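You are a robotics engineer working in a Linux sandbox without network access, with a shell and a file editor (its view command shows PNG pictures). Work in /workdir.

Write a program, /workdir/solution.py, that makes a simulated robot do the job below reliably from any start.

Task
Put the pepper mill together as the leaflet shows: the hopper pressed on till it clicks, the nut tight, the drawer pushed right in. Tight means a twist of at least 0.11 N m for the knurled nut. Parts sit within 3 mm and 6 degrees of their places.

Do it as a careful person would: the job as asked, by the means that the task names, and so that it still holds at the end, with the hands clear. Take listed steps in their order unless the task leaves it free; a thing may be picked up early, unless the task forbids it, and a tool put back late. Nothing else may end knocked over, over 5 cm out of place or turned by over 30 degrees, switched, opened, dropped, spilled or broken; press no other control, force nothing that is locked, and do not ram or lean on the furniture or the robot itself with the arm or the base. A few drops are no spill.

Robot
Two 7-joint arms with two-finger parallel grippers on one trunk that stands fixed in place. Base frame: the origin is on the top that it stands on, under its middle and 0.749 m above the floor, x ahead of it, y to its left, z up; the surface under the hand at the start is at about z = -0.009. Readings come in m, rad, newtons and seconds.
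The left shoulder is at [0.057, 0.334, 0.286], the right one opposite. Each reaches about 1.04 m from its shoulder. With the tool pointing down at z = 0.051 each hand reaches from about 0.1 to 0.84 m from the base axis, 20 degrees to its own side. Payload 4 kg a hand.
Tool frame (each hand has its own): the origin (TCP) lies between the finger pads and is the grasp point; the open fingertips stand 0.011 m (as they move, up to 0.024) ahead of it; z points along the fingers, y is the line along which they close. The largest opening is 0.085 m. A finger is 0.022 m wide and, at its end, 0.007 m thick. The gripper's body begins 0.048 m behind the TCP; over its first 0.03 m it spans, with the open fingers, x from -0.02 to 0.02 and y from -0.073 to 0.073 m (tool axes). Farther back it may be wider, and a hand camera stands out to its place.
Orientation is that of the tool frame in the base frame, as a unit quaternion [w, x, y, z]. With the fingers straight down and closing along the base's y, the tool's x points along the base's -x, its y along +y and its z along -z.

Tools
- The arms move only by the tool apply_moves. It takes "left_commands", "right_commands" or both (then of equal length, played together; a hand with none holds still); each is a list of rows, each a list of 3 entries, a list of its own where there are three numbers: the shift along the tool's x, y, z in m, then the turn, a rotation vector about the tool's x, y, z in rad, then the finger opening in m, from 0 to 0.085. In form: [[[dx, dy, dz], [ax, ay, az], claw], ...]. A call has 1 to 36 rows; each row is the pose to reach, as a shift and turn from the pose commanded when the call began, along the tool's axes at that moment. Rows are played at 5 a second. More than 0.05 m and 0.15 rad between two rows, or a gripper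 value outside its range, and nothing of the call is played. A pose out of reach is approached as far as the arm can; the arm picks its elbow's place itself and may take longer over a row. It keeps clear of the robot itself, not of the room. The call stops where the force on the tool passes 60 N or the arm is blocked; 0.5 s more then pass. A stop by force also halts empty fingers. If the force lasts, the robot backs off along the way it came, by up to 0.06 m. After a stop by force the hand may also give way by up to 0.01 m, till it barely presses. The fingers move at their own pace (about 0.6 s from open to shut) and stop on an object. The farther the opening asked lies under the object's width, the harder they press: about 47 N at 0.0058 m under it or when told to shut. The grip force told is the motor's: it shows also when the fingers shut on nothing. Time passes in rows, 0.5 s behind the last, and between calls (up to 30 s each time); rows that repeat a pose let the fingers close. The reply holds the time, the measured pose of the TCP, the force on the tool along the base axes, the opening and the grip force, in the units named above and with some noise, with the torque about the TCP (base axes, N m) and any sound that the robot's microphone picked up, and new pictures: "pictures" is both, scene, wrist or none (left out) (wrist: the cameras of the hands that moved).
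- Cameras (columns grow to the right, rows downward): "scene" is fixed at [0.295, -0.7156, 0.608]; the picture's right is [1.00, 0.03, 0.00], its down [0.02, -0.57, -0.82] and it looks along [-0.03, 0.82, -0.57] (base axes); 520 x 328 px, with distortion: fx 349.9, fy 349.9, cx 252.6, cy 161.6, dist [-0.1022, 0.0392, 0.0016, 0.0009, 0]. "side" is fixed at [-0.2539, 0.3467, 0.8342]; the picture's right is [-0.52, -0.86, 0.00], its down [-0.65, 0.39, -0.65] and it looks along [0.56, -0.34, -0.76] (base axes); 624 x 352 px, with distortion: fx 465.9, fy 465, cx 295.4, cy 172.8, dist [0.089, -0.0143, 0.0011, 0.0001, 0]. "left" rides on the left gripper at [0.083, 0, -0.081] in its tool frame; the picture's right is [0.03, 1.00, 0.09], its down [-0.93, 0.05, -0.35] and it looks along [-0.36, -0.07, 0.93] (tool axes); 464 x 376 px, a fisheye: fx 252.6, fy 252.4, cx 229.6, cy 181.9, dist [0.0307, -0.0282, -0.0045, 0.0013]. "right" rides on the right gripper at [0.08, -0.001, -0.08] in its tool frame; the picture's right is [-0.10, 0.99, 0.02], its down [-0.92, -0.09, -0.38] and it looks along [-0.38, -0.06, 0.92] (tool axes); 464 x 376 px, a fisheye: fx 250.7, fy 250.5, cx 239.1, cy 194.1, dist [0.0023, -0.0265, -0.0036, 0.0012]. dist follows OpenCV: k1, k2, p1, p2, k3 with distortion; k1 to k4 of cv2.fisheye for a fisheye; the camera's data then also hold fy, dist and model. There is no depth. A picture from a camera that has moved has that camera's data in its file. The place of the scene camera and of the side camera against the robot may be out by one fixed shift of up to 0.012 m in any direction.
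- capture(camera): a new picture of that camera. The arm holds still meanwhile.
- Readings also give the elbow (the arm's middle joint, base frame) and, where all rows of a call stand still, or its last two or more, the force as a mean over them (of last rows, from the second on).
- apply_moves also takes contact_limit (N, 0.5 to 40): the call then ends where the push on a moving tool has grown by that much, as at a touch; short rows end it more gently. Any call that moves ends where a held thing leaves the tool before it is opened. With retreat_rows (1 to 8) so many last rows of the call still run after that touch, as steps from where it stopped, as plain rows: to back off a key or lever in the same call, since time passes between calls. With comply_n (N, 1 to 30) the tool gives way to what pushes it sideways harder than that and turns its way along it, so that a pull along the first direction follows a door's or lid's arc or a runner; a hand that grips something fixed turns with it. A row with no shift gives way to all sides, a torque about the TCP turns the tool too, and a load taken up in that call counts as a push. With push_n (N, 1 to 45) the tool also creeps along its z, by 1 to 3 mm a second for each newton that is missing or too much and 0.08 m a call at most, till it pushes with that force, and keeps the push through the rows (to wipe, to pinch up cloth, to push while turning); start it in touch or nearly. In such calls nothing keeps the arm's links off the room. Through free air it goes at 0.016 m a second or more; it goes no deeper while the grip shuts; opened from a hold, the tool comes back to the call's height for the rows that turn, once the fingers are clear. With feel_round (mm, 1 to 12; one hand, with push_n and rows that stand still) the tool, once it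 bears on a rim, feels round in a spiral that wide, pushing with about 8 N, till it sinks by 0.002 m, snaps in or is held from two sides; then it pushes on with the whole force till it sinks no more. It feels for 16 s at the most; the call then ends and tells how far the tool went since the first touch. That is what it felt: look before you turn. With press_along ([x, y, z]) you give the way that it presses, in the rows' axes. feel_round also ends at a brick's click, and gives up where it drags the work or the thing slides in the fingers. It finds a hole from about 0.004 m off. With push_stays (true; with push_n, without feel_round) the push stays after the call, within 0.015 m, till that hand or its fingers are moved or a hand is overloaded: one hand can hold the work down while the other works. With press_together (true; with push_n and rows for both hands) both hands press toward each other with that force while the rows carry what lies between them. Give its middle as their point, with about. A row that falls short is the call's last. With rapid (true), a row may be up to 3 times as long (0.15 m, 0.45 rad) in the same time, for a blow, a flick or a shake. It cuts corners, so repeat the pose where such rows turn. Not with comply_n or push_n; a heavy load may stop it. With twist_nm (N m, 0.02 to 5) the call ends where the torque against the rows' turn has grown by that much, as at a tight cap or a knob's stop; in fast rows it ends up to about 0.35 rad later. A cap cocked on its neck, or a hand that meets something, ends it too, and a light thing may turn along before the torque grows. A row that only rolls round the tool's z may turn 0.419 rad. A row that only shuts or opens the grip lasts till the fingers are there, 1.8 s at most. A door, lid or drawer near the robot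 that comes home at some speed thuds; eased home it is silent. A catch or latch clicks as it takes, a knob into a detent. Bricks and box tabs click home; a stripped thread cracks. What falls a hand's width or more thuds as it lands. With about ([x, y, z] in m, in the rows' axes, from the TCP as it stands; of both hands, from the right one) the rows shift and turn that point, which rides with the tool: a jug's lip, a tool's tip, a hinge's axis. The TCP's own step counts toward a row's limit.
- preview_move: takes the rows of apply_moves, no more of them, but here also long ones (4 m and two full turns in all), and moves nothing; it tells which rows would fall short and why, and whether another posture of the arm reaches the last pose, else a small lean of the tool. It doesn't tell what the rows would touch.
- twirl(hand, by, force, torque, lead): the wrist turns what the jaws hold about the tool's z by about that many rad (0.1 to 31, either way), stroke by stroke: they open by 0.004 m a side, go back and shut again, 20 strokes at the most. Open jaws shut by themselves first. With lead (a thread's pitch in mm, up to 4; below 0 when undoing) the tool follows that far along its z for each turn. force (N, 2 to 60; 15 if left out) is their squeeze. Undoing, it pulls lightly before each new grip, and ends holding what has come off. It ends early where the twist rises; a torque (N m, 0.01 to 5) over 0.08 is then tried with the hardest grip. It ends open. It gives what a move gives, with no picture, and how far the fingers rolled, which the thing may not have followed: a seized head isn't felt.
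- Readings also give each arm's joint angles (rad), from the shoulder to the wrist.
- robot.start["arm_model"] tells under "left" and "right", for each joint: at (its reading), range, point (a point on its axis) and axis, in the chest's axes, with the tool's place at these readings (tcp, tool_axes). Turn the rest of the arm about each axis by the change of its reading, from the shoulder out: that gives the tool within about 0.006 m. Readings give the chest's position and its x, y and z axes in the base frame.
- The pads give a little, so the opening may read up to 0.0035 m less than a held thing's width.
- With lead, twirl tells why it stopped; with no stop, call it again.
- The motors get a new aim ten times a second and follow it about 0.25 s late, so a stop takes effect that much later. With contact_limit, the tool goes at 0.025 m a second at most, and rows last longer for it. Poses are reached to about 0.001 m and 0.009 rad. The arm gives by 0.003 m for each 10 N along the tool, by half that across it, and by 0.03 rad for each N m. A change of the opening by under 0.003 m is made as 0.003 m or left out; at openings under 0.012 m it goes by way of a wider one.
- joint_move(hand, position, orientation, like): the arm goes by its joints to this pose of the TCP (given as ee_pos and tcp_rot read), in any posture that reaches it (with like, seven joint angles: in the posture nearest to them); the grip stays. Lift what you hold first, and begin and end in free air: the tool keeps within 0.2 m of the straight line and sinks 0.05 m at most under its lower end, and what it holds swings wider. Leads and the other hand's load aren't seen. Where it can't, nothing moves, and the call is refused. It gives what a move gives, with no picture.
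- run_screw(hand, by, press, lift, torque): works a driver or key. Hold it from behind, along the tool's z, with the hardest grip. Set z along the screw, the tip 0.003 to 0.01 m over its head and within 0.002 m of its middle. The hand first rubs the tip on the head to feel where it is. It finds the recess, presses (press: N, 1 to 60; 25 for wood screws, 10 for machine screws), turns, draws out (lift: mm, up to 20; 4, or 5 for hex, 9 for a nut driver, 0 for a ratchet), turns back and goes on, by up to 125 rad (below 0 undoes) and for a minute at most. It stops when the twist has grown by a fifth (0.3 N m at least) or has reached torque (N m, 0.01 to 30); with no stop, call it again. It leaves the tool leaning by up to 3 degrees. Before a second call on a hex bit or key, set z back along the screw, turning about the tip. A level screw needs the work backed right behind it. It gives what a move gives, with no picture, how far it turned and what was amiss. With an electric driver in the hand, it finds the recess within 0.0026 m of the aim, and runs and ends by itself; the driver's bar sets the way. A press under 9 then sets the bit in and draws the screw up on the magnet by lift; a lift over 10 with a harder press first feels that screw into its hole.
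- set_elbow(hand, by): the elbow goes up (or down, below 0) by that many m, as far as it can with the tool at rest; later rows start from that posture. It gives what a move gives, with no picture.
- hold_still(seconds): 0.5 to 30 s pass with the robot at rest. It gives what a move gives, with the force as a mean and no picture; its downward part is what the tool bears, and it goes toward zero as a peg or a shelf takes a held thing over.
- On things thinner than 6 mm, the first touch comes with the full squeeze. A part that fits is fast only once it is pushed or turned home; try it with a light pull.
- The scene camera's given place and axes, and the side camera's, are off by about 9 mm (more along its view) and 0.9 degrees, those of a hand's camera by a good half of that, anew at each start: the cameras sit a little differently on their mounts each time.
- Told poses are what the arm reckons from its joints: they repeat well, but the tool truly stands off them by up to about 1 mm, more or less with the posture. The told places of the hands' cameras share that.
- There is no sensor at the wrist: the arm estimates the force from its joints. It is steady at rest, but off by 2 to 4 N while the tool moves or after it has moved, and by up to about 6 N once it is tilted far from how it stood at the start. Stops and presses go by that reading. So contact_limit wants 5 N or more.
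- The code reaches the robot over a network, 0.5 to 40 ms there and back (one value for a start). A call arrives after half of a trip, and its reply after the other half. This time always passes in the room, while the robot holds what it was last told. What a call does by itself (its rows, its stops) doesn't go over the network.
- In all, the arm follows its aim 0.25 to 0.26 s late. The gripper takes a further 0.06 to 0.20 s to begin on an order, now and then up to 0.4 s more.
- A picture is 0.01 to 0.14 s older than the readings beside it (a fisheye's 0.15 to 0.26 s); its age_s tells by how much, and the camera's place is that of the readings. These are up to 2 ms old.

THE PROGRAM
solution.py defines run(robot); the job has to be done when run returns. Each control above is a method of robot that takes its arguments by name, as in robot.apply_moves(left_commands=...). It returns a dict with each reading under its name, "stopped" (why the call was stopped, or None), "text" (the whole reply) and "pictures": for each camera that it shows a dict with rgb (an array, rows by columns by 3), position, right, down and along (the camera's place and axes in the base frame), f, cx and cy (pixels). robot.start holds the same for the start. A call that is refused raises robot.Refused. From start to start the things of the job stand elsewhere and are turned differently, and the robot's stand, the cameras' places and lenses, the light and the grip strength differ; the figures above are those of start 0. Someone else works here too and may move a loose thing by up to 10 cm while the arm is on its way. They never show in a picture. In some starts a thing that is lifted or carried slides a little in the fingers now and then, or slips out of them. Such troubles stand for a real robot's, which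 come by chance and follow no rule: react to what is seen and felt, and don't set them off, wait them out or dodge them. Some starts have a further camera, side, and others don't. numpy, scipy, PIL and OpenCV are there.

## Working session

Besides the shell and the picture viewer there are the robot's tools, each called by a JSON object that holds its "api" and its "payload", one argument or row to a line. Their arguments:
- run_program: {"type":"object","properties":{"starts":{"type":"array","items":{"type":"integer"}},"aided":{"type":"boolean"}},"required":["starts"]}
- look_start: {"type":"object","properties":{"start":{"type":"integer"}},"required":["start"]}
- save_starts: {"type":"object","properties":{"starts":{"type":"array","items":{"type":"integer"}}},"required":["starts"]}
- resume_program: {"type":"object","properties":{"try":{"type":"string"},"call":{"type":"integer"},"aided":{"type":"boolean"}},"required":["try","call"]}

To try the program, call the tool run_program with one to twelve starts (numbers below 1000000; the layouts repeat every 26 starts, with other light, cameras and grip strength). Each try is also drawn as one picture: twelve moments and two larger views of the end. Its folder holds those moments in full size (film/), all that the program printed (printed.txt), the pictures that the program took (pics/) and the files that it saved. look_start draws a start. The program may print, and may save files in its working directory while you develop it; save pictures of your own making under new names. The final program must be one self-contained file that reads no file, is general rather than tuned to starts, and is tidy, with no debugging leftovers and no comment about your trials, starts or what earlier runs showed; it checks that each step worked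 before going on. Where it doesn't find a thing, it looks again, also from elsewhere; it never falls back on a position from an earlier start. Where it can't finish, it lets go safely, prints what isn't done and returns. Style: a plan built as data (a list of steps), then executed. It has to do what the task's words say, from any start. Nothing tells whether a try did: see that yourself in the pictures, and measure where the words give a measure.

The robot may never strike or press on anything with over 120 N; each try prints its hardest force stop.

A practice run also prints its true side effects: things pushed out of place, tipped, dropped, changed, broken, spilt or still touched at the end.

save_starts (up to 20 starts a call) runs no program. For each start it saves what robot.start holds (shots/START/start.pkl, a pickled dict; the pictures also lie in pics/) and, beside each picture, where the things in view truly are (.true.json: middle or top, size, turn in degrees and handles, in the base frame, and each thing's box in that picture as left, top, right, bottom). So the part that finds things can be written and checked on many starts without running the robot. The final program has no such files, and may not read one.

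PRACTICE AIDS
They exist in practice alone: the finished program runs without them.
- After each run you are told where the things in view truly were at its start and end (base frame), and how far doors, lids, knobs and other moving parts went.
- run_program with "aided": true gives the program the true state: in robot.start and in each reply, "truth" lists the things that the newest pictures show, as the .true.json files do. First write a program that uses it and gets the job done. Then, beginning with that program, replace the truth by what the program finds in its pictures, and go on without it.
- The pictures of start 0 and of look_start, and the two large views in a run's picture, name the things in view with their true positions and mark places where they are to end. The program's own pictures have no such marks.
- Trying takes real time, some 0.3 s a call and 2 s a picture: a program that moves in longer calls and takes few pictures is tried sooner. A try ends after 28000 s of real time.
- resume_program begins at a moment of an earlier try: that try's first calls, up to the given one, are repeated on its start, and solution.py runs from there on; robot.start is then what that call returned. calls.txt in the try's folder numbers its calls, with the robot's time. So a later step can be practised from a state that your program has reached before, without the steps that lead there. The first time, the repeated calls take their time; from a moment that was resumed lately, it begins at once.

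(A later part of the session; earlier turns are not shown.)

```bash
cd /workdir/dev && cat src/45_parts.py src/50_scene.py
```

```text
# ---------------------------------------------------------------------------- the parts

def disc(x, z, *radii):
    return np.vstack([radius * level(around(6 + 2 * radius)) + (x, 0, z) for radius in radii]) * MM


def border(xs, width, z, *insets):
    return np.vstack([box((xs[0] + d, xs[1] - d), width - 2 * d, (z, z)).points for d in insets])


@dataclass
class Grip:
    """A way to hold a part, in mm: the width held, and where the fingertips are on the part."""
    width: float
    z: float
    x: float = 0.0
    headings: tuple = tuple(around(24))
    copies: int = 1  # how often the grip repeats round the part
    spare: float = 16.0  # how much wider the fingers open

    def holds(self, size, lean):
        """The tool's poses in the part's frame; the hand leans about its closing line."""
        headings = np.array(self.headings)
        tips = (np.array([self.x, 0, self.z]) * MM * size + 0.011 * abs(np.sin(lean)) * UP
                + np.clip(0.03 * lean, -0.008, 0.008) * level(headings))
        holds = pose(tips, hand_axes(headings, lean, headings))
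        holds = holds @ pose(-fingertips(self.width * MM * size) * UP)
        return np.concatenate([spun(pose(), turn) @ holds for turn in around(self.copies)])


@dataclass(eq=False)
class Kind:
    """A part at its usual size, in mm: z is 0 at its foot, and x points to its front or its knob."""
    name: str
    shape: Shape
    patches: list  # (level points, a tone, whether it shows there)
    sides: int = 0  # how often its patches repeat in a turn; 0 if they are round
    guesses: int = 1  # how many turns of it only its edges tell apart
    grips: tuple = ()  # the first is the one to mount it with
    entry: float = 0.0  # its foot's height in the mill where it first has to fit,
    seat: float = 0.0  # where it is home,
    leeway: float = 2.8  # and how far above that it cannot have got stuck

    def __post_init__(self):
        self.part, self.within, self.forms = self, pose(), [self]

    def add_form(self, form, within):
        """Notes another way in which the part may be found, and the part's pose within that form."""
        form.part, form.within = self, within
        self.forms.append(form)

    def may_lie(self, tilt, waist, grip, spin=0, slope=0, marks=Shape(), **changes):
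        """Adds the form that the part takes when it has fallen over by `tilt` degrees.

        That form's x points to the part's top, and its origin lies under the part's point `waist`.
        """
        axes = Rotation.from_euler("zyx", (spin, tilt, slope), degrees=True).as_matrix()
        points = self.shape.points @ axes.T
        within = pose(-np.r_[axes[:2] @ (waist[0], 0, waist[1]) * MM, points[:, 2].min()], axes)
        points = points + place_of(within)
        centre, rays = middle_of(points), level(around(48))
        sides = spatial.ConvexHull((points - centre)[:, :2]).equations
        rim = rays / (rays[:, :2] @ sides[:, :2].T / -sides[:, 2]).max(1)[:, None]
        tone = self.patches[0][1]
        patches = [(centre + np.vstack([0.4 * rim, 0.8 * rim]), tone, True),
                   (centre + rim + 0.013 * rays, tone, False)]
        patches += [(centre + 0.5 * rim, other, False) for _, other, _ in self.patches if other != tone]
        grip.headings = FORE_AND_AFT
        self.add_form(Kind(self.name, (self.shape + marks).moved(within), grips=[grip],
                           **{"patches": patches, **changes}), within)


FORE_AND_AFT, SIDEWAYS = (0, np.pi), (np.pi / 2, -np.pi / 2)
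MILL = Kind(
    "mill",
    box((-46.2, 46.2), 92.4, (0, 10.3)) + box((-39, 39), 78, (10.3, 72.7))
    + box((-45, 45), 90, (72.7, 80)),
    [(border((-45, 45), 90, 80, 3, 8), WARM, True),
     (border((-45, 45), 90, 80, -6, -25), WARM, False)],
    sides=4)
CASE = Kind(
    "case", MILL.shape + circle(20.3, 79.7) + circle(17.5, 79.7),
    MILL.patches + [(disc(0, 80, 25), WARM, True), (disc(0, 80, 32), WARM, True),
                    (disc(0, 80, 18), WARM, False)],
    sides=4, grips=[Grip(32, 72, 29, SIDEWAYS, copies=4)])
BLOCK = Kind(
    "spindle block", box((-29.5, 29.5), 59, (0, 19.7)),
    [(border((-29, 29), 58, 20, 3, 8), WARM, True), (border((-29, 29), 58, 20, -6), WARM, False),
     ((35 * level(around(4) + np.pi / 4) + 20 * UP) * MM, WARM, True)],
    sides=4)
STAND = Kind(
    "spindle in its block", BLOCK.shape + turned((4.9, 42), (4.9, 77))
    + Shape([rod(0.077 * UP, 0.1 * UP, 0.0035)]), BLOCK.patches, sides=4, grips=[Grip(10, 60.8)])
SPINDLE = Kind(
    "spindle",
    drum(3.6, 0, 14) + turned((11.5, 15), (11.5, 18), (5.5, 37)) + drum(4.9, 37, 75)
    + box((-3.5, 3.5), 7, (75, 84)) + drum(3, 84, 95),
    [(disc(0, 20, 8), GREY, True)],
    grips=[Grip(10, 56)], entry=72, seat=49, leeway=7)
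RING = Kind(
    "burr ring", drum(16.1, 0, 19.7) + circle(13.4, 19.7) + circle(13.4, 0),
    [(disc(0, 12, 4, 9, 13), GREY, True), (disc(0, 12, 26), GREY, False)],
    grips=[Grip(32.5, 11.5)], entry=80, seat=70, leeway=4)
HOPPER = Kind(
    "hopper", drum(28.4, 20, 33.2) + circle(25.4, 33.2) + circle(9.4, 33.2) + drum(21.7, 0, 10.5)
    + turned((21.7, 10.5), (28.4, 20)),
    [(disc(0, 28, 8, 20, 25), WARM, True), (disc(0, 28, 35), WARM, False)],
    grips=[Grip(56.5, 11)], entry=112, seat=80, leeway=4)
LID = Kind(
    "lid", drum(28.5, 0, 6) + circle(6.8, 11) + circle(5.8, 0),
    [(disc(0, 6, 12, 19, 25), BLACK, True), (disc(0, 6, 34), BLACK, False)],
    grips=[Grip(57, 1)], entry=134, seat=113, leeway=6)
CRANK = Kind(
    "crank", drum(10.3, 0, 8.3) + box((-3.8, 3.8), 7.6, (8.3, 8.3)) + box((10, 49), 10.6, (0, 3.7))
    + (turned((8.7, 8), (11.2, 23.5)) + dome(11.2, 23.5, 33.5)).at(56.6),
    [(disc(56.6, 20, 3, 7), WARM, True), (disc(56.6, 20, 18), WARM, False),
     (disc(0, 6, 4, 10), BUSY, True), (border((14, 40), 10, 6, 0), BUSY, True),
     (border((-20, 80), 40, 6, 0), BUSY, False)],
    sides=1, grips=[Grip(20.5, 1, 0, FORE_AND_AFT), Grip(22, 13, 56.6)],
    entry=144, seat=124, leeway=3.3)
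NUT = Kind(
    "nut", drum(10.9, 0, 11.7) + dome(10.4, 11.7, 18) + circle(3.3, 0),
    [(disc(0, 12, 3, 6, 10), BUSY, True), (disc(0, 12, 3, 7), WARM, False),
     (disc(0, 12, 3, 7), BLACK, False), (disc(0, 6, 25), BUSY, False)],
    grips=[Grip(21.5, 2.5)], entry=144, seat=139)
DRAWER_FRONT = box((33.7, 39), 62.2, (0, 35.7)) + drum(7.4, 48.3, 54.3).at(0, 18.3, about(1, np.pi / 2))
DRAWER = Kind(
    "drawer", box((-35, 33.7), 56.8, (0, 31)) + box((-31, 29.7), 48.8, (31, 31)) + DRAWER_FRONT,
    [(border((-35, 39), 57, 28, 3, 10, 18, 25), WARM, True), (disc(50, 20, 3), WARM, True),
     (border((-35, 41), 57, 28, -6), WARM, False)],
    sides=1, guesses=2, grips=[Grip(62.5, 12, 34, FORE_AND_AFT), Grip(57, 12, 0, FORE_AND_AFT),
                               Grip(4, 18, -33, SIDEWAYS)], seat=10)
ON_THE_TABLE = (LID, CASE, DRAWER, STAND, HOPPER, CRANK, RING, NUT)

SPINDLE.forms.clear()  # it cannot stand by itself
SPINDLE.add_form(STAND, pose(4.8 * MM * UP))
SPINDLE.may_lie(97, (0, 58), Grip(10, 1), sides=1, patches=[
    (disc(-35, 11, 3, 6), GREY, True), (border((-55, 35), 8, 7, 0), BUSY, True),
    (border((-72, 52), 46, 7, 0), BUSY, False), (border((-72, 52), 46, 7, 0), GREY, False)])
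RING.may_lie(90, (0, 10), Grip(32.5, 3, 8, copies=2), guesses=7)
HOPPER.may_lie(71, (0, 26), Grip(56.5, 14), guesses=12)
HOPPER.may_lie(180, (0, 26), Grip(56.5, 1.5, copies=4), marks=circle(19.5, 0))
LID.may_lie(171.5, (0, 3), Grip(57, 1, copies=4), guesses=6)
NUT.may_lie(86, (0, 7), Grip(21.5, 1, 10), marks=knurl(10.9, 2, 10), guesses=12)
NUT.may_lie(180, (0, 6), Grip(21.5, 1, 6, copies=4))
DRAWER.may_lie(90, (36, 18), Grip(62.5, 58), spin=180, sides=2, guesses=2)
DRAWER.may_lie(176, (0, 16), Grip(57, 6), spin=180, sides=2, guesses=2)
for way in (1, -1):
    DRAWER.may_lie(90, (2, 16), Grip(74, 41, 3, spare=10), spin=90 * way, sides=2, guesses=2)
    CRANK.may_lie(75, (56.6, 23.5), Grip(22, 1), spin=90 * way, slope=-4 * way, sides=1, patches=[
        (disc(-2, 11, 3, 7), WARM, True), (disc(-2, 11, 22), WARM, False),
        (np.linspace((-21, -15 * way, 8), (-21, -62 * way, 8), 16) * MM, BUSY, True),
        (np.linspace((-3, -22 * way, 8), (-3, -62 * way, 8), 16) * MM, BUSY, False)])


# ---------------------------------------------------------------------------- the scene

GAUGE_SPREAD = np.r_[MOUNT_SPREAD, MOUNT_SPREAD, 0.01, 0.04]
SURE = 0.19  # the least merit of a part that is found anew
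FAINT = {NUT: 0.04, CRANK: 0.04, SPINDLE: 0.04}  # bright steel hardly shows from close by


class Scene:
    """What is known of the table: its height, the parts' size and poses, and what is in the way."""

    def __init__(self, fixed):
        self.gauge = np.r_[np.zeros(13), 1.0]  # the two cameras' mounts, the table's height, the size
        self.known = np.diag(GAUGE_SPREAD ** -2.0)
        self.fixed, self.boards, self.clutter, self.overview = list(fixed), [], None, []
        self.places = {}  # the poses of the things on the table
        self.mounted = {}  # the poses of the parts in the mill, in the case's frame
        self.lost = {}  # where to begin looking for the parts whose poses are not known

    @property
    def table(self):
        return self.gauge[12]

    @property
    def size(self):
        return self.gauge[13]

    def solids_of(self, kind):
        frames = {kind: self.places[kind]}
        if kind is CASE:
            frames.update({part: self.places[CASE] @ seat for part, seat in self.mounted.items()})
        return [solid.moved(frame, self.size) for part, frame in frames.items() for solid in part.shape.solids]

    def solids(self, *but):
        kinds = [kind for kind in self.places if kind.part not in [each.part for each in but]]
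        return self.fixed + self.boards + [solid for kind in kinds for solid in self.solids_of(kind)]

    def within(self, form):
        return pose(place_of(form.within) * self.size, form.within[:3, :3])

    def pose_of(self, form):
        """The pose of the part that lies on the table in this form."""
        return self.places[form] @ self.within(form)

    def points_of(self, kind, frame=None):
        return carry(self.places[kind] if frame is None else frame, kind.shape.points * self.size)

    def in_mill(self, x=0.0, z=0.0, turn=0.0):
        """A pose given in the case's frame, in mm at the usual size."""
        return spun(self.places[CASE] @ pose(np.array([x, 0, z]) * MM * self.size), turn)

    def study(self, views):
        """Works out the cameras' mounts and all that stands on the table from views over it."""
        self.known, self.places, self.overview = np.diag(GAUGE_SPREAD ** -2.0), {}, views
        self.known[:12, :12], points = calibrate(views, self.gauge[:12])
        self.boards, chart = find_boards(points), None
        for kind in ON_THE_TABLE:
            chart = chart or self.chart(kind, views, (0.45, 0, 0), 0.72)
            if self.search([kind], chart) and kind in (LID, CASE):
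                self.places[kind] = self.fit(kind.shape, self.places[kind], views, 0.01, learn=True)[0]
                chart = None
        self.clutter = Clutter(views, self.table, self.solids())

    def set_table(self, height):
        """Takes in the table's height as it was felt, which also fixes the cameras' depth."""
        weight = np.eye(14)[12] / 0.0004 ** 2
        self.known += np.diag(weight)
        self.gauge += np.linalg.solve(self.known, weight * (height - self.table))
        for frame in self.places.values():
            frame[2, 3] = self.table

    def fit(self, shape, frame, views, reach=0.006, free=(0, 1, 5), axes=np.eye(3),
            learn=False, blockers=()):
        """Moves a shape's pose till its outline lies on edges of the pictures.

        Returns the pose and the share of the outline that does. `free` picks from the three shifts
        and three turns along `axes`; with `learn`, the gauge is adjusted too.
        """
        change, before, support = np.zeros(6), self.gauge.copy(), 0.0
        spread = np.where(np.isin(range(6), free), [0.01] * 3 + [0.2] * 3, 1e-6)
        prior = linalg.block_diag(np.diag(spread ** -2.0), *[self.known] * learn)

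        def moved():
            return pose(place_of(frame) + axes @ change[:3] + UP * (self.table - before[12]),
                        rotation(axes @ change[3:]) @ frame[:3, :3])

        def misses():
            now = moved()
            return np.concatenate([((view.project(carry(now, points * self.size)) - edge) * across).sum(1)
                                   for view, points, edge, across in found])

        for share in (1, 1, 0.7, 0.5, 0.35, 0.25, 0.15, 0, 0):
            found, clarity, widths = [], [], []
            for view in views:
                now = moved()
                points, directions, sharp = shape.outline(carry(np.linalg.inv(now), [view.place])[0] / self.size)
                spots = carry(now, points * self.size)
                pixels = view.project(spots)
                keep = (sample(view.usable, pixels) > 0.99) & in_sight(spots, view.place, blockers, 0.3)
                if keep.sum() < 8:
                    continue
                along = unit(view.project(spots + 1e-4 * directions @ now[:3, :3].T) - pixels)
                across = np.where(sharp[:, None], along[:, ::-1] * (1, -1), along)[keep]
                width = max(1.0, share * reach * view.focal[0] / length(view.place - spots.mean(0)))
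                offset, clear = view.edges_near(pixels[keep], across, width)
                found.append((view, points[keep], pixels[keep] + offset[:, None] * across, across))
                clarity.append(clear)
                widths.append(np.full(len(clear), width))
            if not found:
                self.gauge[:] = before
                return frame, 0.0
            miss, jacobian = slopes(misses, [change] + [self.gauge] * learn)
            weights = np.concatenate(clarity) / (1 + (miss / np.concatenate(widths)) ** 2) ** 2
            weighted, support = jacobian.T * weights, weights.mean()
            known = prior + weighted @ jacobian
            step = np.linalg.solve(known, prior @ np.r_[change, self.gauge - before][:len(prior)] + weighted @ miss)
            change -= step[:6]
            self.gauge[:len(step) - 6] -= step[6:]
        if learn:
            self.known = np.linalg.inv(np.linalg.inv(known)[6:, 6:])
        return moved(), support

    def vacant(self, kind, points):
        """Which points lie clear of all known things but this one."""
        return clearance(self.solids(kind), points[..., None, :], 0.007) > 0

    def likeness(self, kind, frame, views, strict=True):
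        """How well the tones at a pose are those of this kind of part, from 0 to 1.

        Unless `strict`, the tones that should not show there are not asked for.
        """
        score = 1.0
        for points, tone, shows in self.looks_of(kind).patches:
            points = carry(frame, points * self.size)
            tones, seen = tones_at(views, points)
            share = tones[:, tone] * seen / (seen.sum() + 1e-9)
            score *= share.sum() if shows else 1 - strict * share[self.vacant(kind, points)].sum()
        return score

    def candidates(self, kind, chart, count):
        """The upright poses at which a chart's tones are most like those of this kind of part."""
        vacant = self.vacant(kind, chart.cells + 0.004 * UP)
        best, best_yaw = np.zeros(vacant.shape), np.zeros(vacant.shape)
        for yaw in np.arange(0, 2 * np.pi / kind.sides, 0.16) if kind.sides else [0.0]:
            score = 1.0
            for points, tone, shows in self.looks_of(kind).patches:
                share = chart.mean_over(points @ about(2, yaw).T * self.size, tone, vacant)
                score = score * (share if shows else 1 - share)
            best_yaw[score > best] = yaw
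            best = np.maximum(best, score)
        peaks = (best == ndimage.maximum_filter(best, 11)) & (best > 0.05)
        peaks &= vacant & (chart.layer(0)[1] > 0.1)
        if CASE in self.places:
            peaks &= length(chart.cells - place_of(self.places[CASE])) < 0.85
        return pose(chart.cells[peaks], about(2, best_yaw[peaks]))[np.argsort(-best[peaks])[:count]]

    def chart(self, kind, views, middle, half):
        if kind is not CASE and CASE in self.places:
            views = [view.without(self.points_of(CASE)) for view in views]
        return Chart(views, (middle[0], middle[1], self.table), half)

    def looks_of(self, kind):
        return MILL if kind is CASE and HOPPER in self.mounted else kind

    def measure(self, kind, guess, views, learn=False, strict=False):
        """A part's pose near a guess, and the merit of that match."""
        blockers = self.solids_of(CASE)[3:] if kind is CASE and self.mounted else ()
        shape = self.looks_of(kind).shape
        frame, support = self.fit(shape, guess, views, learn=learn, blockers=blockers)
        return frame, support * self.likeness(kind, frame, views, strict)

    def views_on(self, point, views):
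        """Those of the views that show a point, the steepest first."""
        weights = {view: tones_at([view], point)[1] for view in views
                   if in_sight(point[None], view.place, self.fixed + self.boards, 0.4)[0]}
        return sorted(filter(weights.get, weights), key=weights.get, reverse=True)

    def matches(self, forms, chart, count=5):
        """The likeliest poses on a chart of a part in any of these forms: (merit, form, pose), best first."""
        found = []
        for form in forms:
            middle = form.patches[0][0].mean(0)
            for guess in self.candidates(form, chart, count):
                views = self.views_on(place_of(guess) + 0.01 * UP, chart.views)[:4]
                if views:
                    turns = spun(guess @ pose(middle), around(form.guesses)) @ pose(-middle)
                    frame, merit = max((self.measure(form, each, views, strict=True) for each in turns), key=SECOND)
                    merit *= (1 if form in ON_THE_TABLE else 0.92) * len(views[:2]) / len(chart.views[:2])
                    found.append((merit, form, frame))
        note("search", forms[0].name, [sorted((round(m, 2) for m, f, _ in found if f is g), reverse=True)[:3 if len(forms) == 1 else 2] for g in forms])  # DEBUG
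        return sorted(found, key=FIRST, reverse=True)

    def search(self, forms, chart, least=SURE, count=5):
        """Notes the best match on a chart, if it is good enough; tells whether it is."""
        merit, form, frame = (self.matches(forms, chart, count) or [(0, None, None)])[0]
        if merit < least:
            if form and not set(form.part.forms) & set(self.places):
                self.lost.setdefault(form.part, frame)
            return False
        if form.sides == 4 and form in self.places:
            turn = yaw_of(self.places[form]) - yaw_of(frame)
            frame = spun(frame, turn - wrap(4 * turn) / 4)
        self.forget(form.part)
        self.places[form] = frame
        return True

    def forget(self, kind):
        self.lost.pop(kind, None)
        for form in [kind, *kind.forms]:
            self.places.pop(form, None)

    def track(self, kind, views):
        """Brings a part's pose up to date, also if it has been moved; tells whether it is seen."""
        frame, merit = self.measure(kind, self.places[kind], views)
        note("track", kind.name, len(views), round(merit, 2), (frame - self.places[kind])[:2, 3] * 1000)  # DEBUG
        if merit < SURE and self.search([kind], self.chart(kind, views, place_of(frame), 0.17)):
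            return True
        if merit < FAINT.get(kind.part, 0.12):
            return False
        self.places[kind] = frame
        return True

    def lintel_shade(self, frame, views):
        """How much darker a case's face is under the drawer's lintel than over it; None if unseen."""
        spots = [(39, y, z) for z in (45.5, 47.5, 36, 38.5) for y in range(-21, 22, 3)]
        spots, shades = carry(frame, np.array(spots) * MM * self.size), []
        for view in views:
            pixels, toward = view.project(spots), view.place - spots.mean(0)
            if (unit(toward) @ frame[:3, 0] > 0.33 and sample(view.usable, pixels).min() > 0.99
                    and in_sight(spots, view.place, self.solids(CASE), 0.3).all()):
                over, under = sample(view.rgb.mean(-1), pixels).reshape(2, -1).mean(1) + 2
                shades.append(np.log(over / under))
        return np.median(shades) if shades else None


class Chart:
    """The tones of some views, laid out over a square of the table at any height."""
    STEP = 0.002

    def __init__(self, views, middle, half):
        ticks = np.arange(-half, half, self.STEP)
        self.cells = np.stack(np.meshgrid(ticks, ticks, [0], indexing="ij"), -1)[:, :, 0] + middle
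        self.views, self.layers = views, {}

    def layer(self, height):
        height = round(height, 3)
        if height not in self.layers:
            self.layers[height] = tones_at(self.views, self.cells + height * UP)
        return self.layers[height]

    def mean_over(self, points, tone, mask):
        """For each cell, the mean of a tone over these level points round it."""
        steps = np.round(points[:, :2] / self.STEP).astype(int)
        reach = np.abs(steps).max()
        kernel = np.zeros((2 * reach + 1,) * 2, np.float32)
        np.add.at(kernel, tuple((steps + reach).T), 1 / len(points))
        return cv2.filter2D(np.float32(self.layer(points[0, 2])[0][..., tone] * mask), -1, kernel)


def find_boards(points):
    """Solids for the leaflets, which show as steeply sloping planes among the matched points."""
    boards, chance = [], np.random.default_rng(0)
    points = points[points[:, 2] > 0.015]
    while len(points) > 30 and len(boards) < 3:
        seeds = points[chance.integers(len(points), size=(3, 4000))]
        normals = unit(np.cross(seeds[1] - seeds[0], seeds[2] - seeds[0]))
        steep = np.abs(np.abs(normals[:, 2]) - 0.5) < 0.2
        normals, seeds = normals[steep], seeds[0, steep]
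        offsets = points - seeds[:, None]
        near = (np.abs(np.einsum("ijk,ik->ij", offsets, normals)) < 0.005) & (length(offsets) < 0.42)
        if not len(near):
            break
        on = points[near[(near @ (1 + 3 * (points[:, 2] > 0.12))).argmax()]]
        normal = np.linalg.svd(on - on.mean(0), full_matrices=False)[2][2]
        normal = normal * np.sign(normal[2])
        sideways = unit(np.cross(UP, normal))
        on = on[np.argsort(on @ sideways)]
        on = max(np.split(on, np.nonzero(np.diff(on @ sideways) > 0.1)[0] + 1), key=len)
        if (on[:, 2] > 0.1).sum() < 15:
            break
        left, right = np.percentile(on @ sideways, (0.5, 99.5))
        upward = np.cross(normal, sideways)
        middle = on.mean(0) + upward * (0.145 - on[:, 2].mean()) / upward[2]
        middle += sideways * ((left + right) / 2 - middle @ sideways) - 0.05 * normal
        half = (right - left) / 2 + np.clip(0.42 - (right - left), 0.03, 0.12)
        boards.append(Solid(pose(middle, np.column_stack([sideways, upward, normal])),
                            (half, 0.16 / upward[2], 0.054)))
        points = points[boards[-1].distance(points) > 0.02]
    return boards


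class Clutter:
    """The rough room taken by things that are not known solids, and by whatever may stand well
    outside the stretch of table that the known things span."""
    STEP, CORNER = 0.01, np.array([-0.5, -1.0, 0.0])
    frame, half = pose(), (2, 2, 2)

    def __init__(self, views, table, solids):
        feet = np.array([place_of(solid.frame)[:2] for solid in solids if solid.frame[2, 3] < 0.2])
        self.sides = spatial.ConvexHull(feet, qhull_options="QJ").equations
        cells = np.moveaxis(np.indices((180, 200, 1)), 0, -1)[:, :, 0] * self.STEP + self.CORNER
        heights = 0.4 * (self.outside(cells) > 0.2)
        standing = (heights == 0) & (tones_at(views, cells)[1] > 0.01)
        for height in (0.0, 0.05):
            standing &= clearance(solids, (cells + height * UP)[:, :, None], 0.018 + 0.4 * height) > 0
        for height in np.arange(0.005, 0.14, 0.02):
            standing &= tones_at(views, cells + (table + height) * UP)[0][..., BARE] < 0.3
            heights[standing] = height + 0.015
        filled = np.arange(60) * self.STEP < heights[..., None]
        self.gaps = (ndimage.distance_transform_edt(~filled) - 0.5) * self.STEP
        self.gaps -= 0.2 * self.STEP * ndimage.distance_transform_edt(filled)

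    def outside(self, points):
        return (points[..., :2] @ self.sides[:, :2].T + self.sides[:, 2]).max(-1)

    def spots(self, table, step, beyond):
        """Places on a grid over the known stretch of table, reaching this far beyond it."""
        spots = np.mgrid[-0.2:1.1:step, -0.9:0.9:step, table:table + 0.5].reshape(3, -1).T
        return spots[self.outside(spots) < beyond]

    def distance(self, points):
        indices = np.moveaxis((points - self.CORNER) / self.STEP, -1, 0)
        return ndimage.map_coordinates(self.gaps, indices, order=1, mode="nearest")
```

```bash
cd /workdir/dev && cat src/60_hands.py
```

```text
# ---------------------------------------------------------------------------- looking and handling

SAFE_HEIGHT = 0.37
STATIONS = [(0.37, 0.33, 0.0), (0.37, 0.33, -2.0), (0.62, 0.28, 0.0), (0.56, 0.2, 2.4),
            (0.5, 0.05, -1.5), (0.3, 0.08, 0.0), (0.18, 0.05, -1.5)]  # x, y, heading; mirrored on the right
LEANS = (0.0, 0.15, -0.15, 0.3, -0.3, 0.45, -0.45, 0.6, -0.6, 0.8, -0.8)
STEEP_LEANS = (0.8, -0.8, 0.65, -0.65, 0.95, -0.95)
CLOSE, HIGH = (0.06, 0.1, 0.15), (0.37, 0.42, 0.49)  # how far back a hand stands to look
OUT = 100.0  # the strain of a pose that cannot be taken
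NO_VIEW = 8.0  # the cost of a viewpoint that is not worth taking


@dataclass
class Hold:
    """Which arm takes a part and how, and to which pose it can bring it that way."""
    form: Kind
    arm: Arm
    grip: Grip
    tool: np.ndarray  # in the part's frame
    goal: np.ndarray
    source: np.ndarray = None  # the part's pose when it was taken
    tries: int = 0  # how many setbacks may pass before the part is put down again

    @property
    def kind(self):
        return self.form.part

    @property
    def frame(self):
        return self.arm.tool @ np.linalg.inv(self.tool)


class Handler:
    """Finds, picks up and puts down the parts, by poses that are in reach and have room."""

    def __init__(self, robot):
        self.rig = Rig(robot)
        self.scene = Scene(self.rig.fixed_solids())
        self.worker = None  # the arm that works over the mill
        self.held = None
        self.barred = {arm: [] for arm in self.rig.arms}  # poses that an arm failed to take

    def strain(self, arm, tools, opening, but=(), extra=()):
        """How awkward tool poses are: 0 with room and reach to spare, OUT or more if impossible."""
        scene = self.scene
        postures, margin = arm.solve(tools)
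        strain = np.where(margin > 0.02, 1 - ramp(margin, 0, 0.3), OUT)
        strain += 1.5 - 1.5 * ramp(postures[..., 5], 0.1, 0.4) + ramp(np.abs(postures[..., 4]), 1.1, 1.5)
        strain += 3 * ramp(np.abs(postures[..., 0]), 1.9, 2.6)
        for pose_failed in self.barred[arm]:
            change = np.linalg.inv(pose_failed) @ tools
            strain += 4 * (length(place_of(change)) < 0.06) * (np.trace(change, axis1=-2, axis2=-1) > 3.95)
        inside = margin > 0.02
        if inside.any():
            centres, radii = arm.balls(tools[inside], opening)
            room = clearance(scene.solids(*but) + list(extra), centres, radii)
            room = np.minimum(room, (centres[..., 2] - radii - scene.table)[:, radii > 0.01].min(1))
            own = clearance(scene.fixed + list(extra), centres, radii)
            cost = OUT * (room < 0.001) + 3 * (1 - ramp(room, 0, 0.012)) + 3 * (1 - ramp(own, 0, 0.035))
            if scene.clutter:
                cost += (0.012 - clearance([scene.clutter], centres, radii)).clip(0) * 200
            strain[inside] += cost
        return strain

    def in_the_way(self, arm):
        return self.scene.solids() + self.rig.other(arm).solids() + [self.scene.clutter] * bool(self.scene.clutter)

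    def park(self, arm):
        arm.park(self.in_the_way(arm))

    def go(self, arm, tool, alone=True):
        if alone:
            self.park(self.rig.other(arm))
        try:
            arm.travel(tool, self.in_the_way(arm))
        except Setback:
            self.barred[arm].append(tool)
            raise

    def look(self, arm):
        picture = self.rig.call("capture", camera=arm.name)["pictures"][arm.name]
        fingers = hand_balls(arm.width)
        fingers = fingers[fingers[:, 2] > -0.09]
        columns = [(*each.shoulder[:2], z, 0.048) for each in self.rig.arms for z in np.arange(0.04, 0.3, 0.04)]
        hidden = np.vstack([np.c_[carry(arm.tool, fingers[:, :3]), fingers[:, 3] + 0.001], columns])
        first = 6 * self.rig.arms.index(arm)
        view = View(picture, self.scene.gauge[first:first + 6], hidden)
        keep(self, arm, picture, hidden)  # DEBUG
        return view

    def viewpoint(self, arm, target, heading, backs=CLOSE):
        """The best pose from which the hand points at a target with its camera on a given side."""
        back, lean, toward = (grid.ravel() for grid in np.meshgrid(backs, (0, 0.25, 0.5, 0.75), around(8)))
        tools = pose(target, hand_axes(heading, lean, toward)) @ pose(-back[:, None] * UP)
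        cost = self.strain(arm, tools, WIDE_OPEN) + 3 * lean + 10 * (back - backs[0])
        cost += OUT * (tools[:, 2, 3] < target[2] + backs[0] - 0.02)
        sight = np.linspace(target + 0.01 * UP, carry(tools, [CAMERA])[:, 0], 20, axis=1)
        cost += OUT * (clearance(self.scene.fixed + self.scene.boards, sight, 0.004) < 0)
        return min(cost.min(), NO_VIEW), tools[cost.argmin()]

    def opposite_viewpoints(self, arm, target, backs=CLOSE):
        options = [self.viewpoint(arm, target, heading, backs) for heading in around(12)]
        return min(zip(options[:6], options[6:]), key=lambda pair: sum(map(FIRST, pair)))

    def tour(self, viewpoints_for, arms=None):
        """Views from the viewpoints of the arm that takes them best, in the order that spares its wrist."""
        options = {arm: viewpoints_for(arm) for arm in arms or self.rig.arms}
        arm = min(options, key=lambda arm: sum(map(FIRST, options[arm])) + 4 * bool(len(arm.load)))
        tools = [tool for cost, tool in options[arm] if cost < NO_VIEW]
        tools.sort(key=lambda tool: arm.solve(tool)[0][6], reverse=bool(arm.posture[6] > 0))
        views = []
        for tool in tools:
            self.open_wide(arm)
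            self.go(arm, tool)
            views.append(self.look(arm))
        return views

    def open_wide(self, arm):
        if arm.claw < WIDE_OPEN and not len(arm.load):
            self.rise(arm, WIDE_OPEN)
            arm.fingers(WIDE_OPEN)

    def rise(self, arm, opening):
        """Lifts the hand till it has room for this opening."""
        lifts = np.arange(0, 0.2, 0.02)
        roomy = arm.room(shifted(arm.tool, lifts[:, None] * UP), self.scene.solids(), opening) > 0.012
        if roomy.argmax():
            arm.nudge(lifts[roomy.argmax()] * UP, 0.02)

    def top_of(self, form, frame=None):
        points = self.scene.points_of(form, frame)
        return np.r_[middle_of(points)[:2], points[:, 2].max()]

    def examine(self, form, frame):
        """Looks from all round at what may be a part, and notes how it lies; tells whether it is there."""
        scene, kind, target = self.scene, form.part, self.top_of(form, frame)
        views = self.tour(lambda arm: [self.viewpoint(arm, target, heading) for heading in around(4)])
        return bool(views) and scene.search(kind.forms, scene.chart(kind, views, target, 0.07),
                                            FAINT.get(kind, SURE), 2)

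    def find(self, kind):
        """Searches the table from above, going outward from where the part was last seen."""
        scene, views, doubtful = self.scene, [], []
        last = scene.lost.get(kind, scene.places.get(kind, pose((0.3, 0, 0))))
        spots = scene.clutter.spots(scene.table, 0.04, 0.16)
        spots = spots[scene.vacant(kind, spots + 0.004 * UP)]
        spots = spots[np.argsort(length(spots - place_of(last)))]
        while len(spots) and len(views) < 24:
            target, spots = spots[0], spots[length(spots - spots[0]) > 0.07]
            fresh = self.tour(lambda arm: self.opposite_viewpoints(arm, target, HIGH))
            if not fresh:
                continue
            chart = scene.chart(kind, fresh, target, 0.33)
            if kind is CASE and scene.search([CASE], chart):
                return
            for merit, form, frame in scene.matches(kind.forms, chart):
                likely = length(place_of(frame - last)[:2]) < 0.03 or scene.clutter.distance(place_of(frame)[None]) > 0
                doubtful.append((merit * (1 if likely else 0.5), form, frame))
            if self.sift(doubtful, SURE):
                return
            views += chart.views
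            spots = spots[tones_at(views, spots)[1] < 0.5]
        if not self.sift(doubtful, 0.07):
            raise Setback(f"the {kind.name} was not found")

    def sift(self, matches, least):
        """Examines the best few matches and strikes them off; tells whether one was the part."""
        for _ in range(3):
            merit, form, frame = max(matches, key=FIRST, default=(0, None, None))
            if merit < least:
                break
            if self.examine(form, frame):
                return True
            matches[:] = [each for each in matches if length(place_of(each[2] - frame)) > 0.03]
        return False

    def locate(self, kind):
        """The form in which a part lies on the table; it is looked for if that is not known."""
        if kind in self.scene.lost or not set(kind.forms) & set(self.scene.places):
            self.find(kind)
        return next(form for form in kind.forms if form in self.scene.places)

    def inspect(self, form, arms=None):
        """Measures a part from close by, and sees whether the things round it have been moved."""
        scene, before = self.scene, self.scene.places[form]
        views = self.tour(lambda arm: self.opposite_viewpoints(arm, self.top_of(form)), arms)
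        if not views or not scene.track(form, views):
            self.find(form.part)
            raise Setback(f"the {form.name} was not where it had been seen")
        if length(place_of(scene.places[form] - before)) > 0.025:
            raise Setback(f"the {form.name} has been moved")
        for other, frame in list(scene.places.items()):
            if (other is not form and tones_at(views, scene.points_of(other))[1].min() > 0.15
                    and scene.likeness(other, frame, views, strict=False) < 0.15):
                scene.search([other], scene.chart(other, views, place_of(frame), 0.17))
        return views

    def ways(self, form, arms=None, grips=None, leans=LEANS):
        """The ways to hold a part: the arm, the grip, the tool's poses in the part's frame, and a cost."""
        for lean, arm, grip in itertools.product(leans, arms or self.rig.arms, grips or form.grips):
            cost = 4 * abs(abs(lean) - leans[0]) + (abs(lean) != leans[0])
            cost += 0.5 * (arm is not self.worker) + 1.5 * form.grips.index(grip)
            yield arm, grip, np.linalg.inv(self.scene.within(form)) @ grip.holds(self.scene.size, lean), cost

    def choose_hold(self, form, goals, costs, **limits):
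        """The easiest way to take a part to one of the goals, each a run of its poses; or None."""
        scene, best, least = self.scene, None, 14.0
        raised = shifted(scene.pose_of(form), np.outer((0, 0.05), UP))[:, None]
        for arm, grip, holds, cost in self.ways(form, **limits):
            width = grip.width * MM * scene.size
            taking = cost + self.strain(arm, raised @ holds, width + grip.spare * MM, [form]).max(0)
            for index in np.argsort(taking)[:3 if len(holds) > 8 else 8]:
                if taking[index] < least:
                    total = self.strain(arm, goals @ holds[index], width + 0.008, [form]).max(1) + costs
                    if taking[index] + total.min() < least:
                        least = taking[index] + total.min()
                        best = Hold(form, arm, grip, holds[index], goals[total.argmin(), -1])
        note("hold", form.name, best and (best.arm.name, round(np.pi - tilt_of(raised[0, 0] @ best.tool), 2), best.grip.width, round(float(tilt_of(best.goal)), 1)), round(least, 2))  # DEBUG
        return best

    def above(self, hold):
        """The pose from which the hand goes down to a part."""
        tool = self.scene.pose_of(hold.form) @ hold.tool
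        return shifted(tool, max(0.045, self.top_of(hold.form)[2] + 0.04 - tool[2, 3]) * UP)

    def take(self, hold, views):
        """Picks a part up, after a last look from just above it."""
        scene, form, arm = self.scene, hold.form, hold.arm
        crosswise = [replace(hold, tool=spun(pose(), turn) @ hold.tool) for turn in (1.57, -1.57, 1.0, -1.0)]
        strain = self.strain(arm, scene.pose_of(form) @ [each.tool for each in crosswise], 0.038, [form])
        first = crosswise[(strain + (0, 0, 1, 1)).argmin()] if form is NUT and strain.min() < 6 else hold
        self.go(arm, self.above(first))
        view, before = self.look(arm), scene.places[form]
        if tones_at([view], scene.points_of(form))[1].mean() > 0.03:
            if not scene.track(form, [view]) or length(place_of(scene.places[form] - before)) > 0.005:
                raise Setback(f"the {form.name} has moved")
            learn = form in ON_THE_TABLE and form is not NUT
            scene.places[form] = scene.measure(form, before, views + [view], learn)[0]
        check(self, form)  # DEBUG
        if first is not hold:
            self.pinch(first)
            arm.fingers(arm.width + 0.012)
            arm.nudge(0.03 * UP, 0.015)
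        self.pick_up(hold)

    def pinch(self, hold):
        """Shuts the fingers on a part, which centres it between them."""
        scene, form, arm = self.scene, hold.form, hold.arm
        width, aim = hold.grip.width * MM * scene.size, scene.pose_of(form) @ hold.tool
        if not arm.is_at(self.above(hold), 0.01, 0.2):
            self.go(arm, self.above(hold))
        arm.fingers(width + hold.grip.spare * MM)
        try:
            tool = self.reach_down(hold, aim)
        except Setback:
            self.barred[arm].append(aim)
            raise
        arm.fingers(width - 0.008)
        note("grip", form.name, round(arm.width * 1000, 1), round(width * 1000, 1), step_between(tool, arm.tool)[0] * 1000)  # DEBUG
        if abs(arm.width - width + 0.0008) > 0.003:
            if form is not CASE:
                scene.lost[hold.kind] = scene.pose_of(form)
            raise Setback(f"the fingers did not close on the {form.name} as they should")
        closing = arm.tool[:3, 1]
        shift = place_of(tool - aim) + closing * (place_of(arm.tool - tool) @ closing)
        scene.places[form] = shifted(scene.places[form], shift)

    def reach_down(self, hold, tool):
        """Lowers the open hand round a part; for a flat part, it feels for the table."""
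        arm, width = hold.arm, hold.grip.width * MM * self.scene.size
        if hold.grip.z > 2 or self.scene.places[hold.form][2, 3] > self.scene.table + 0.05:
            arm.home_in(tool)
        else:
            arm.home_in(shifted(tool, 0.002 * UP))
            if arm.creep(shifted(tool, -0.01 * UP), 0.001, 6):
                rise = hold.grip.z * MM - (fingertips(width) - fingertips(arm.width)) * tool[2, 2]
                note("table felt", (arm.tool[2, 3] + rise - tool[2, 3]) * 1000)  # DEBUG
                if arm.tool[2, 3] + rise > tool[2, 3] + 0.0035:
                    raise Setback(f"the fingers came down on the {hold.kind.name}")
                tool = shifted(tool, (arm.tool[2, 3] + rise - tool[2, 3]) * UP)
            arm.nudge(0.009 * UP, 0.01)
            for gap in (0.003, 0.001, 0.0):
                arm.line(shifted(tool, gap * UP))
        if not arm.is_at(tool, 0.0025, 0.04):
            raise Setback(f"the {arm.name} hand did not get down to the {hold.kind.name}")
        return tool

    def pick_up(self, hold):
        scene, arm = self.scene, hold.arm
        self.pinch(hold)
        hold.source = scene.pose_of(hold.form)
        hold.tool, self.held = np.linalg.inv(hold.source) @ arm.tool, hold
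        points = scene.points_of(hold.kind, np.linalg.inv(hold.tool))
        points = points[::len(points) // 60 + 1]
        arm.load = np.c_[points, np.full(len(points), 0.001)]
        if hold.form is STAND:
            scene.places[BLOCK] = scene.places[STAND]
        scene.forget(hold.kind)
        if arm.nudge(0.03 * UP, 0.01):
            raise Setback(f"the {hold.kind.name} did not come up")

    def sight_load(self, view):
        """Sees whether the held part has slid down or sagged in the fingers, and allows for it."""
        scene, hold, tool = self.scene, self.held, self.held.arm.tool
        pads = pose(carry(tool, [0.008 * UP])[0], about(2, bearing(tool[:3, 1]) - np.pi / 2))
        within = np.linalg.inv(pads) @ hold.frame
        shape = hold.kind.shape.moved(pose(place_of(within) / scene.size, within[:3, :3]))
        free, sags = ((1, 2, 4), (0, 0.1, -0.1)) if hold.kind.sides else ((1, 2), (0,))
        found = [scene.fit(shape, pads @ pose(-drop * UP, about(1, sag)), [view], 0.003, free, pads[:3, :3])
                 for drop in (0, 0.004, 0.008) for sag in sags]
        frame, support = max(found, key=SECOND)
        frame = frame if support > 1.1 * found[0][1] else found[0][0]
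        (_, _, rise), (_, sag, _) = step_between(pads, frame)
        note("load", hold.kind.name, round(rise * 1000, 1), round(np.degrees(sag), 1), round(support, 2), round(found[0][1], 2))  # DEBUG
        if support > 0.12 and (rise < -0.0015 or abs(sag) > 0.05):
            hold.tool = np.linalg.inv(pads @ pose(min(rise, 0) * UP, about(1, sag)) @ within) @ tool

    def let_go(self, spare=0.012):
        arm, self.held = self.held.arm, None
        arm.load = arm.load[:0]
        arm.fingers(arm.width + spare)

    def put_down(self, frame):
        """Lowers the held part to a pose till it touches, and lets go of it."""
        scene, hold, arm = self.scene, self.held, self.held.arm
        tool = frame @ hold.tool
        self.go(arm, shifted(tool, 0.03 * UP))
        if not arm.creep(shifted(tool, 0.005 * UP), 0.005):
            arm.creep(shifted(tool, -0.003 * UP), 0.001, 6)
        if hold.kind is CASE or tilt_of(frame) < 0.05 and tilt_of(hold.source) < 0.05:
            scene.places[hold.kind] = frame
        else:
            scene.lost[hold.kind] = frame
        self.let_go(hold.grip.spare * MM)
        arm.nudge(0.06 * UP, 0.015)

    def free_spots(self, radius, but=()):
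        """Places on the table for a part, and for each how cramped it would stand there."""
        scene = self.scene
        spots = scene.clutter.spots(scene.table, 0.025, 0.0)
        gap = clearance(scene.solids(*but) + [scene.clutter], spots[:, None] + 0.01 * UP, radius)
        return spots[gap > 0.006], 2 - 2 * ramp(gap[gap > 0.006], 0, 0.045)

    def upright_strain(self, arm, spots, height, but=()):
        """For each spot, the mean strain of an upright hand that turns round above it."""
        tools = pose(spots[:, None] + height * UP, hand_axes(around(12)))
        return np.sort(self.strain(arm, tools, 0.05, but).clip(None, 6), 1)[:, :9].mean(1)

    def handy_places(self, kind, axes=np.eye(3)):
        """Poses on the table of a part that is tilted so, and what it costs the worker to take it there."""
        scene, arm = self.scene, self.worker
        points = scene.points_of(kind, pose(axes=axes))
        foot = np.r_[middle_of(points)[:2], points[:, 2].min()]
        spots, costs = self.free_spots(length((points - foot)[:, :2]).max(), [kind])
        mine, other = (self.upright_strain(each, spots, 0.03, [kind]) for each in (arm, self.rig.other(arm)))
        costs += 2 * mine
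        if CASE in scene.places:
            costs += 4 * np.abs(length(spots - place_of(scene.places[CASE])) - 0.2)
        best, turns = np.union1d(np.argsort(costs)[:25], np.argsort(costs + 2 * other)[:20]), around(12)
        goals = pose(spots[best, None], about(2, turns)) @ pose(-foot, axes)
        return goals.reshape(-1, 1, 4, 4), np.repeat(costs[best] - costs.min(), len(turns))

    def stopovers(self, form, goals, goal_costs, **limits):
        """Places on the table from which a part could be taken on to one of the goals, and their costs."""
        places, costs = self.handy_places(form.part, form.within[:3, :3])
        onward = np.full(len(places), OUT)
        for arm, grip, holds, cost in self.ways(form, **limits):
            opening = (grip.width * self.scene.size + grip.spare) * MM
            for hold in holds[::len(holds) // 8 or 1]:
                rest = cost + (self.strain(arm, goals @ hold, opening - 0.008, [form]).max(1) + goal_costs).min()
                if rest < 14:
                    onward = np.minimum(onward, rest + self.strain(arm, places[:, 0] @ hold, opening, [form]))
        return places, costs + onward - min(onward.min(), 14)

    def fetch(self, form, goals, **limits):
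        """Looks at a part and picks it up so that it can reach a goal; tells whether there is a way.

        `goals` is called anew after the look and gives the runs of poses and their costs.
        """
        hold = self.choose_hold(form, *goals(), **limits)
        if hold:
            views = self.inspect(form, [hold.arm])
            hold = self.choose_hold(form, *goals(), arms=[hold.arm], **limits)
            if hold:
                self.take(hold, views)
        return bool(hold)

    def fetch_or_shift(self, form, goals, **limits):
        """Like fetch; but where there is no way, the part is moved to a place from which there is one."""
        if self.fetch(form, goals, **limits):
            return True
        if form is STAND or not self.fetch(form, lambda: self.stopovers(form, *goals(), **limits)):
            self.inspect(form)
            raise Setback(f"there is no way to take the {form.name}")
        self.put_down(self.held.goal)
        return False

    def turn_up(self, form):
        """Turns a part that has fallen over toward upright, as far as one grip can."""
        kind, lying = form.part, form.within[:3, :3]
        righted = about(1, -1.8 if kind is LID else -1.6) @ lying if tilt_of(lying) > 2 else np.eye(3)
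        if self.fetch_or_shift(form, lambda: self.handy_places(kind, righted), leans=STEEP_LEANS):
            self.put_down(self.held.goal)

    def free_hands(self):
        """After a setback: lifts the hands off the work and, unless it is worth keeping, puts their load down."""
        scene, hold = self.scene, self.held
        if hold and not len(hold.arm.load):
            scene.lost[hold.kind] = hold.frame
            self.let_go()
        for arm in sorted(self.rig.arms, key=lambda arm: -arm.tool[2, 3]):
            if not len(arm.load) and arm.width > arm.claw + 0.002:
                arm.fingers(arm.width + 0.012)
            self.rise(arm, arm.width)
        if self.held:
            hold.tries -= 1
            if hold.tries < 0 and hold.form is STAND:
                self.put_down(hold.source)
            elif hold.tries < 0:
                goals, costs = self.handy_places(hold.kind, hold.form.within[:3, :3])
                costs += self.strain(hold.arm, goals[:, 0] @ hold.tool, hold.arm.width + 0.016)
                self.put_down(goals[costs.argmin(), 0] if costs.min() < OUT else hold.source)
```

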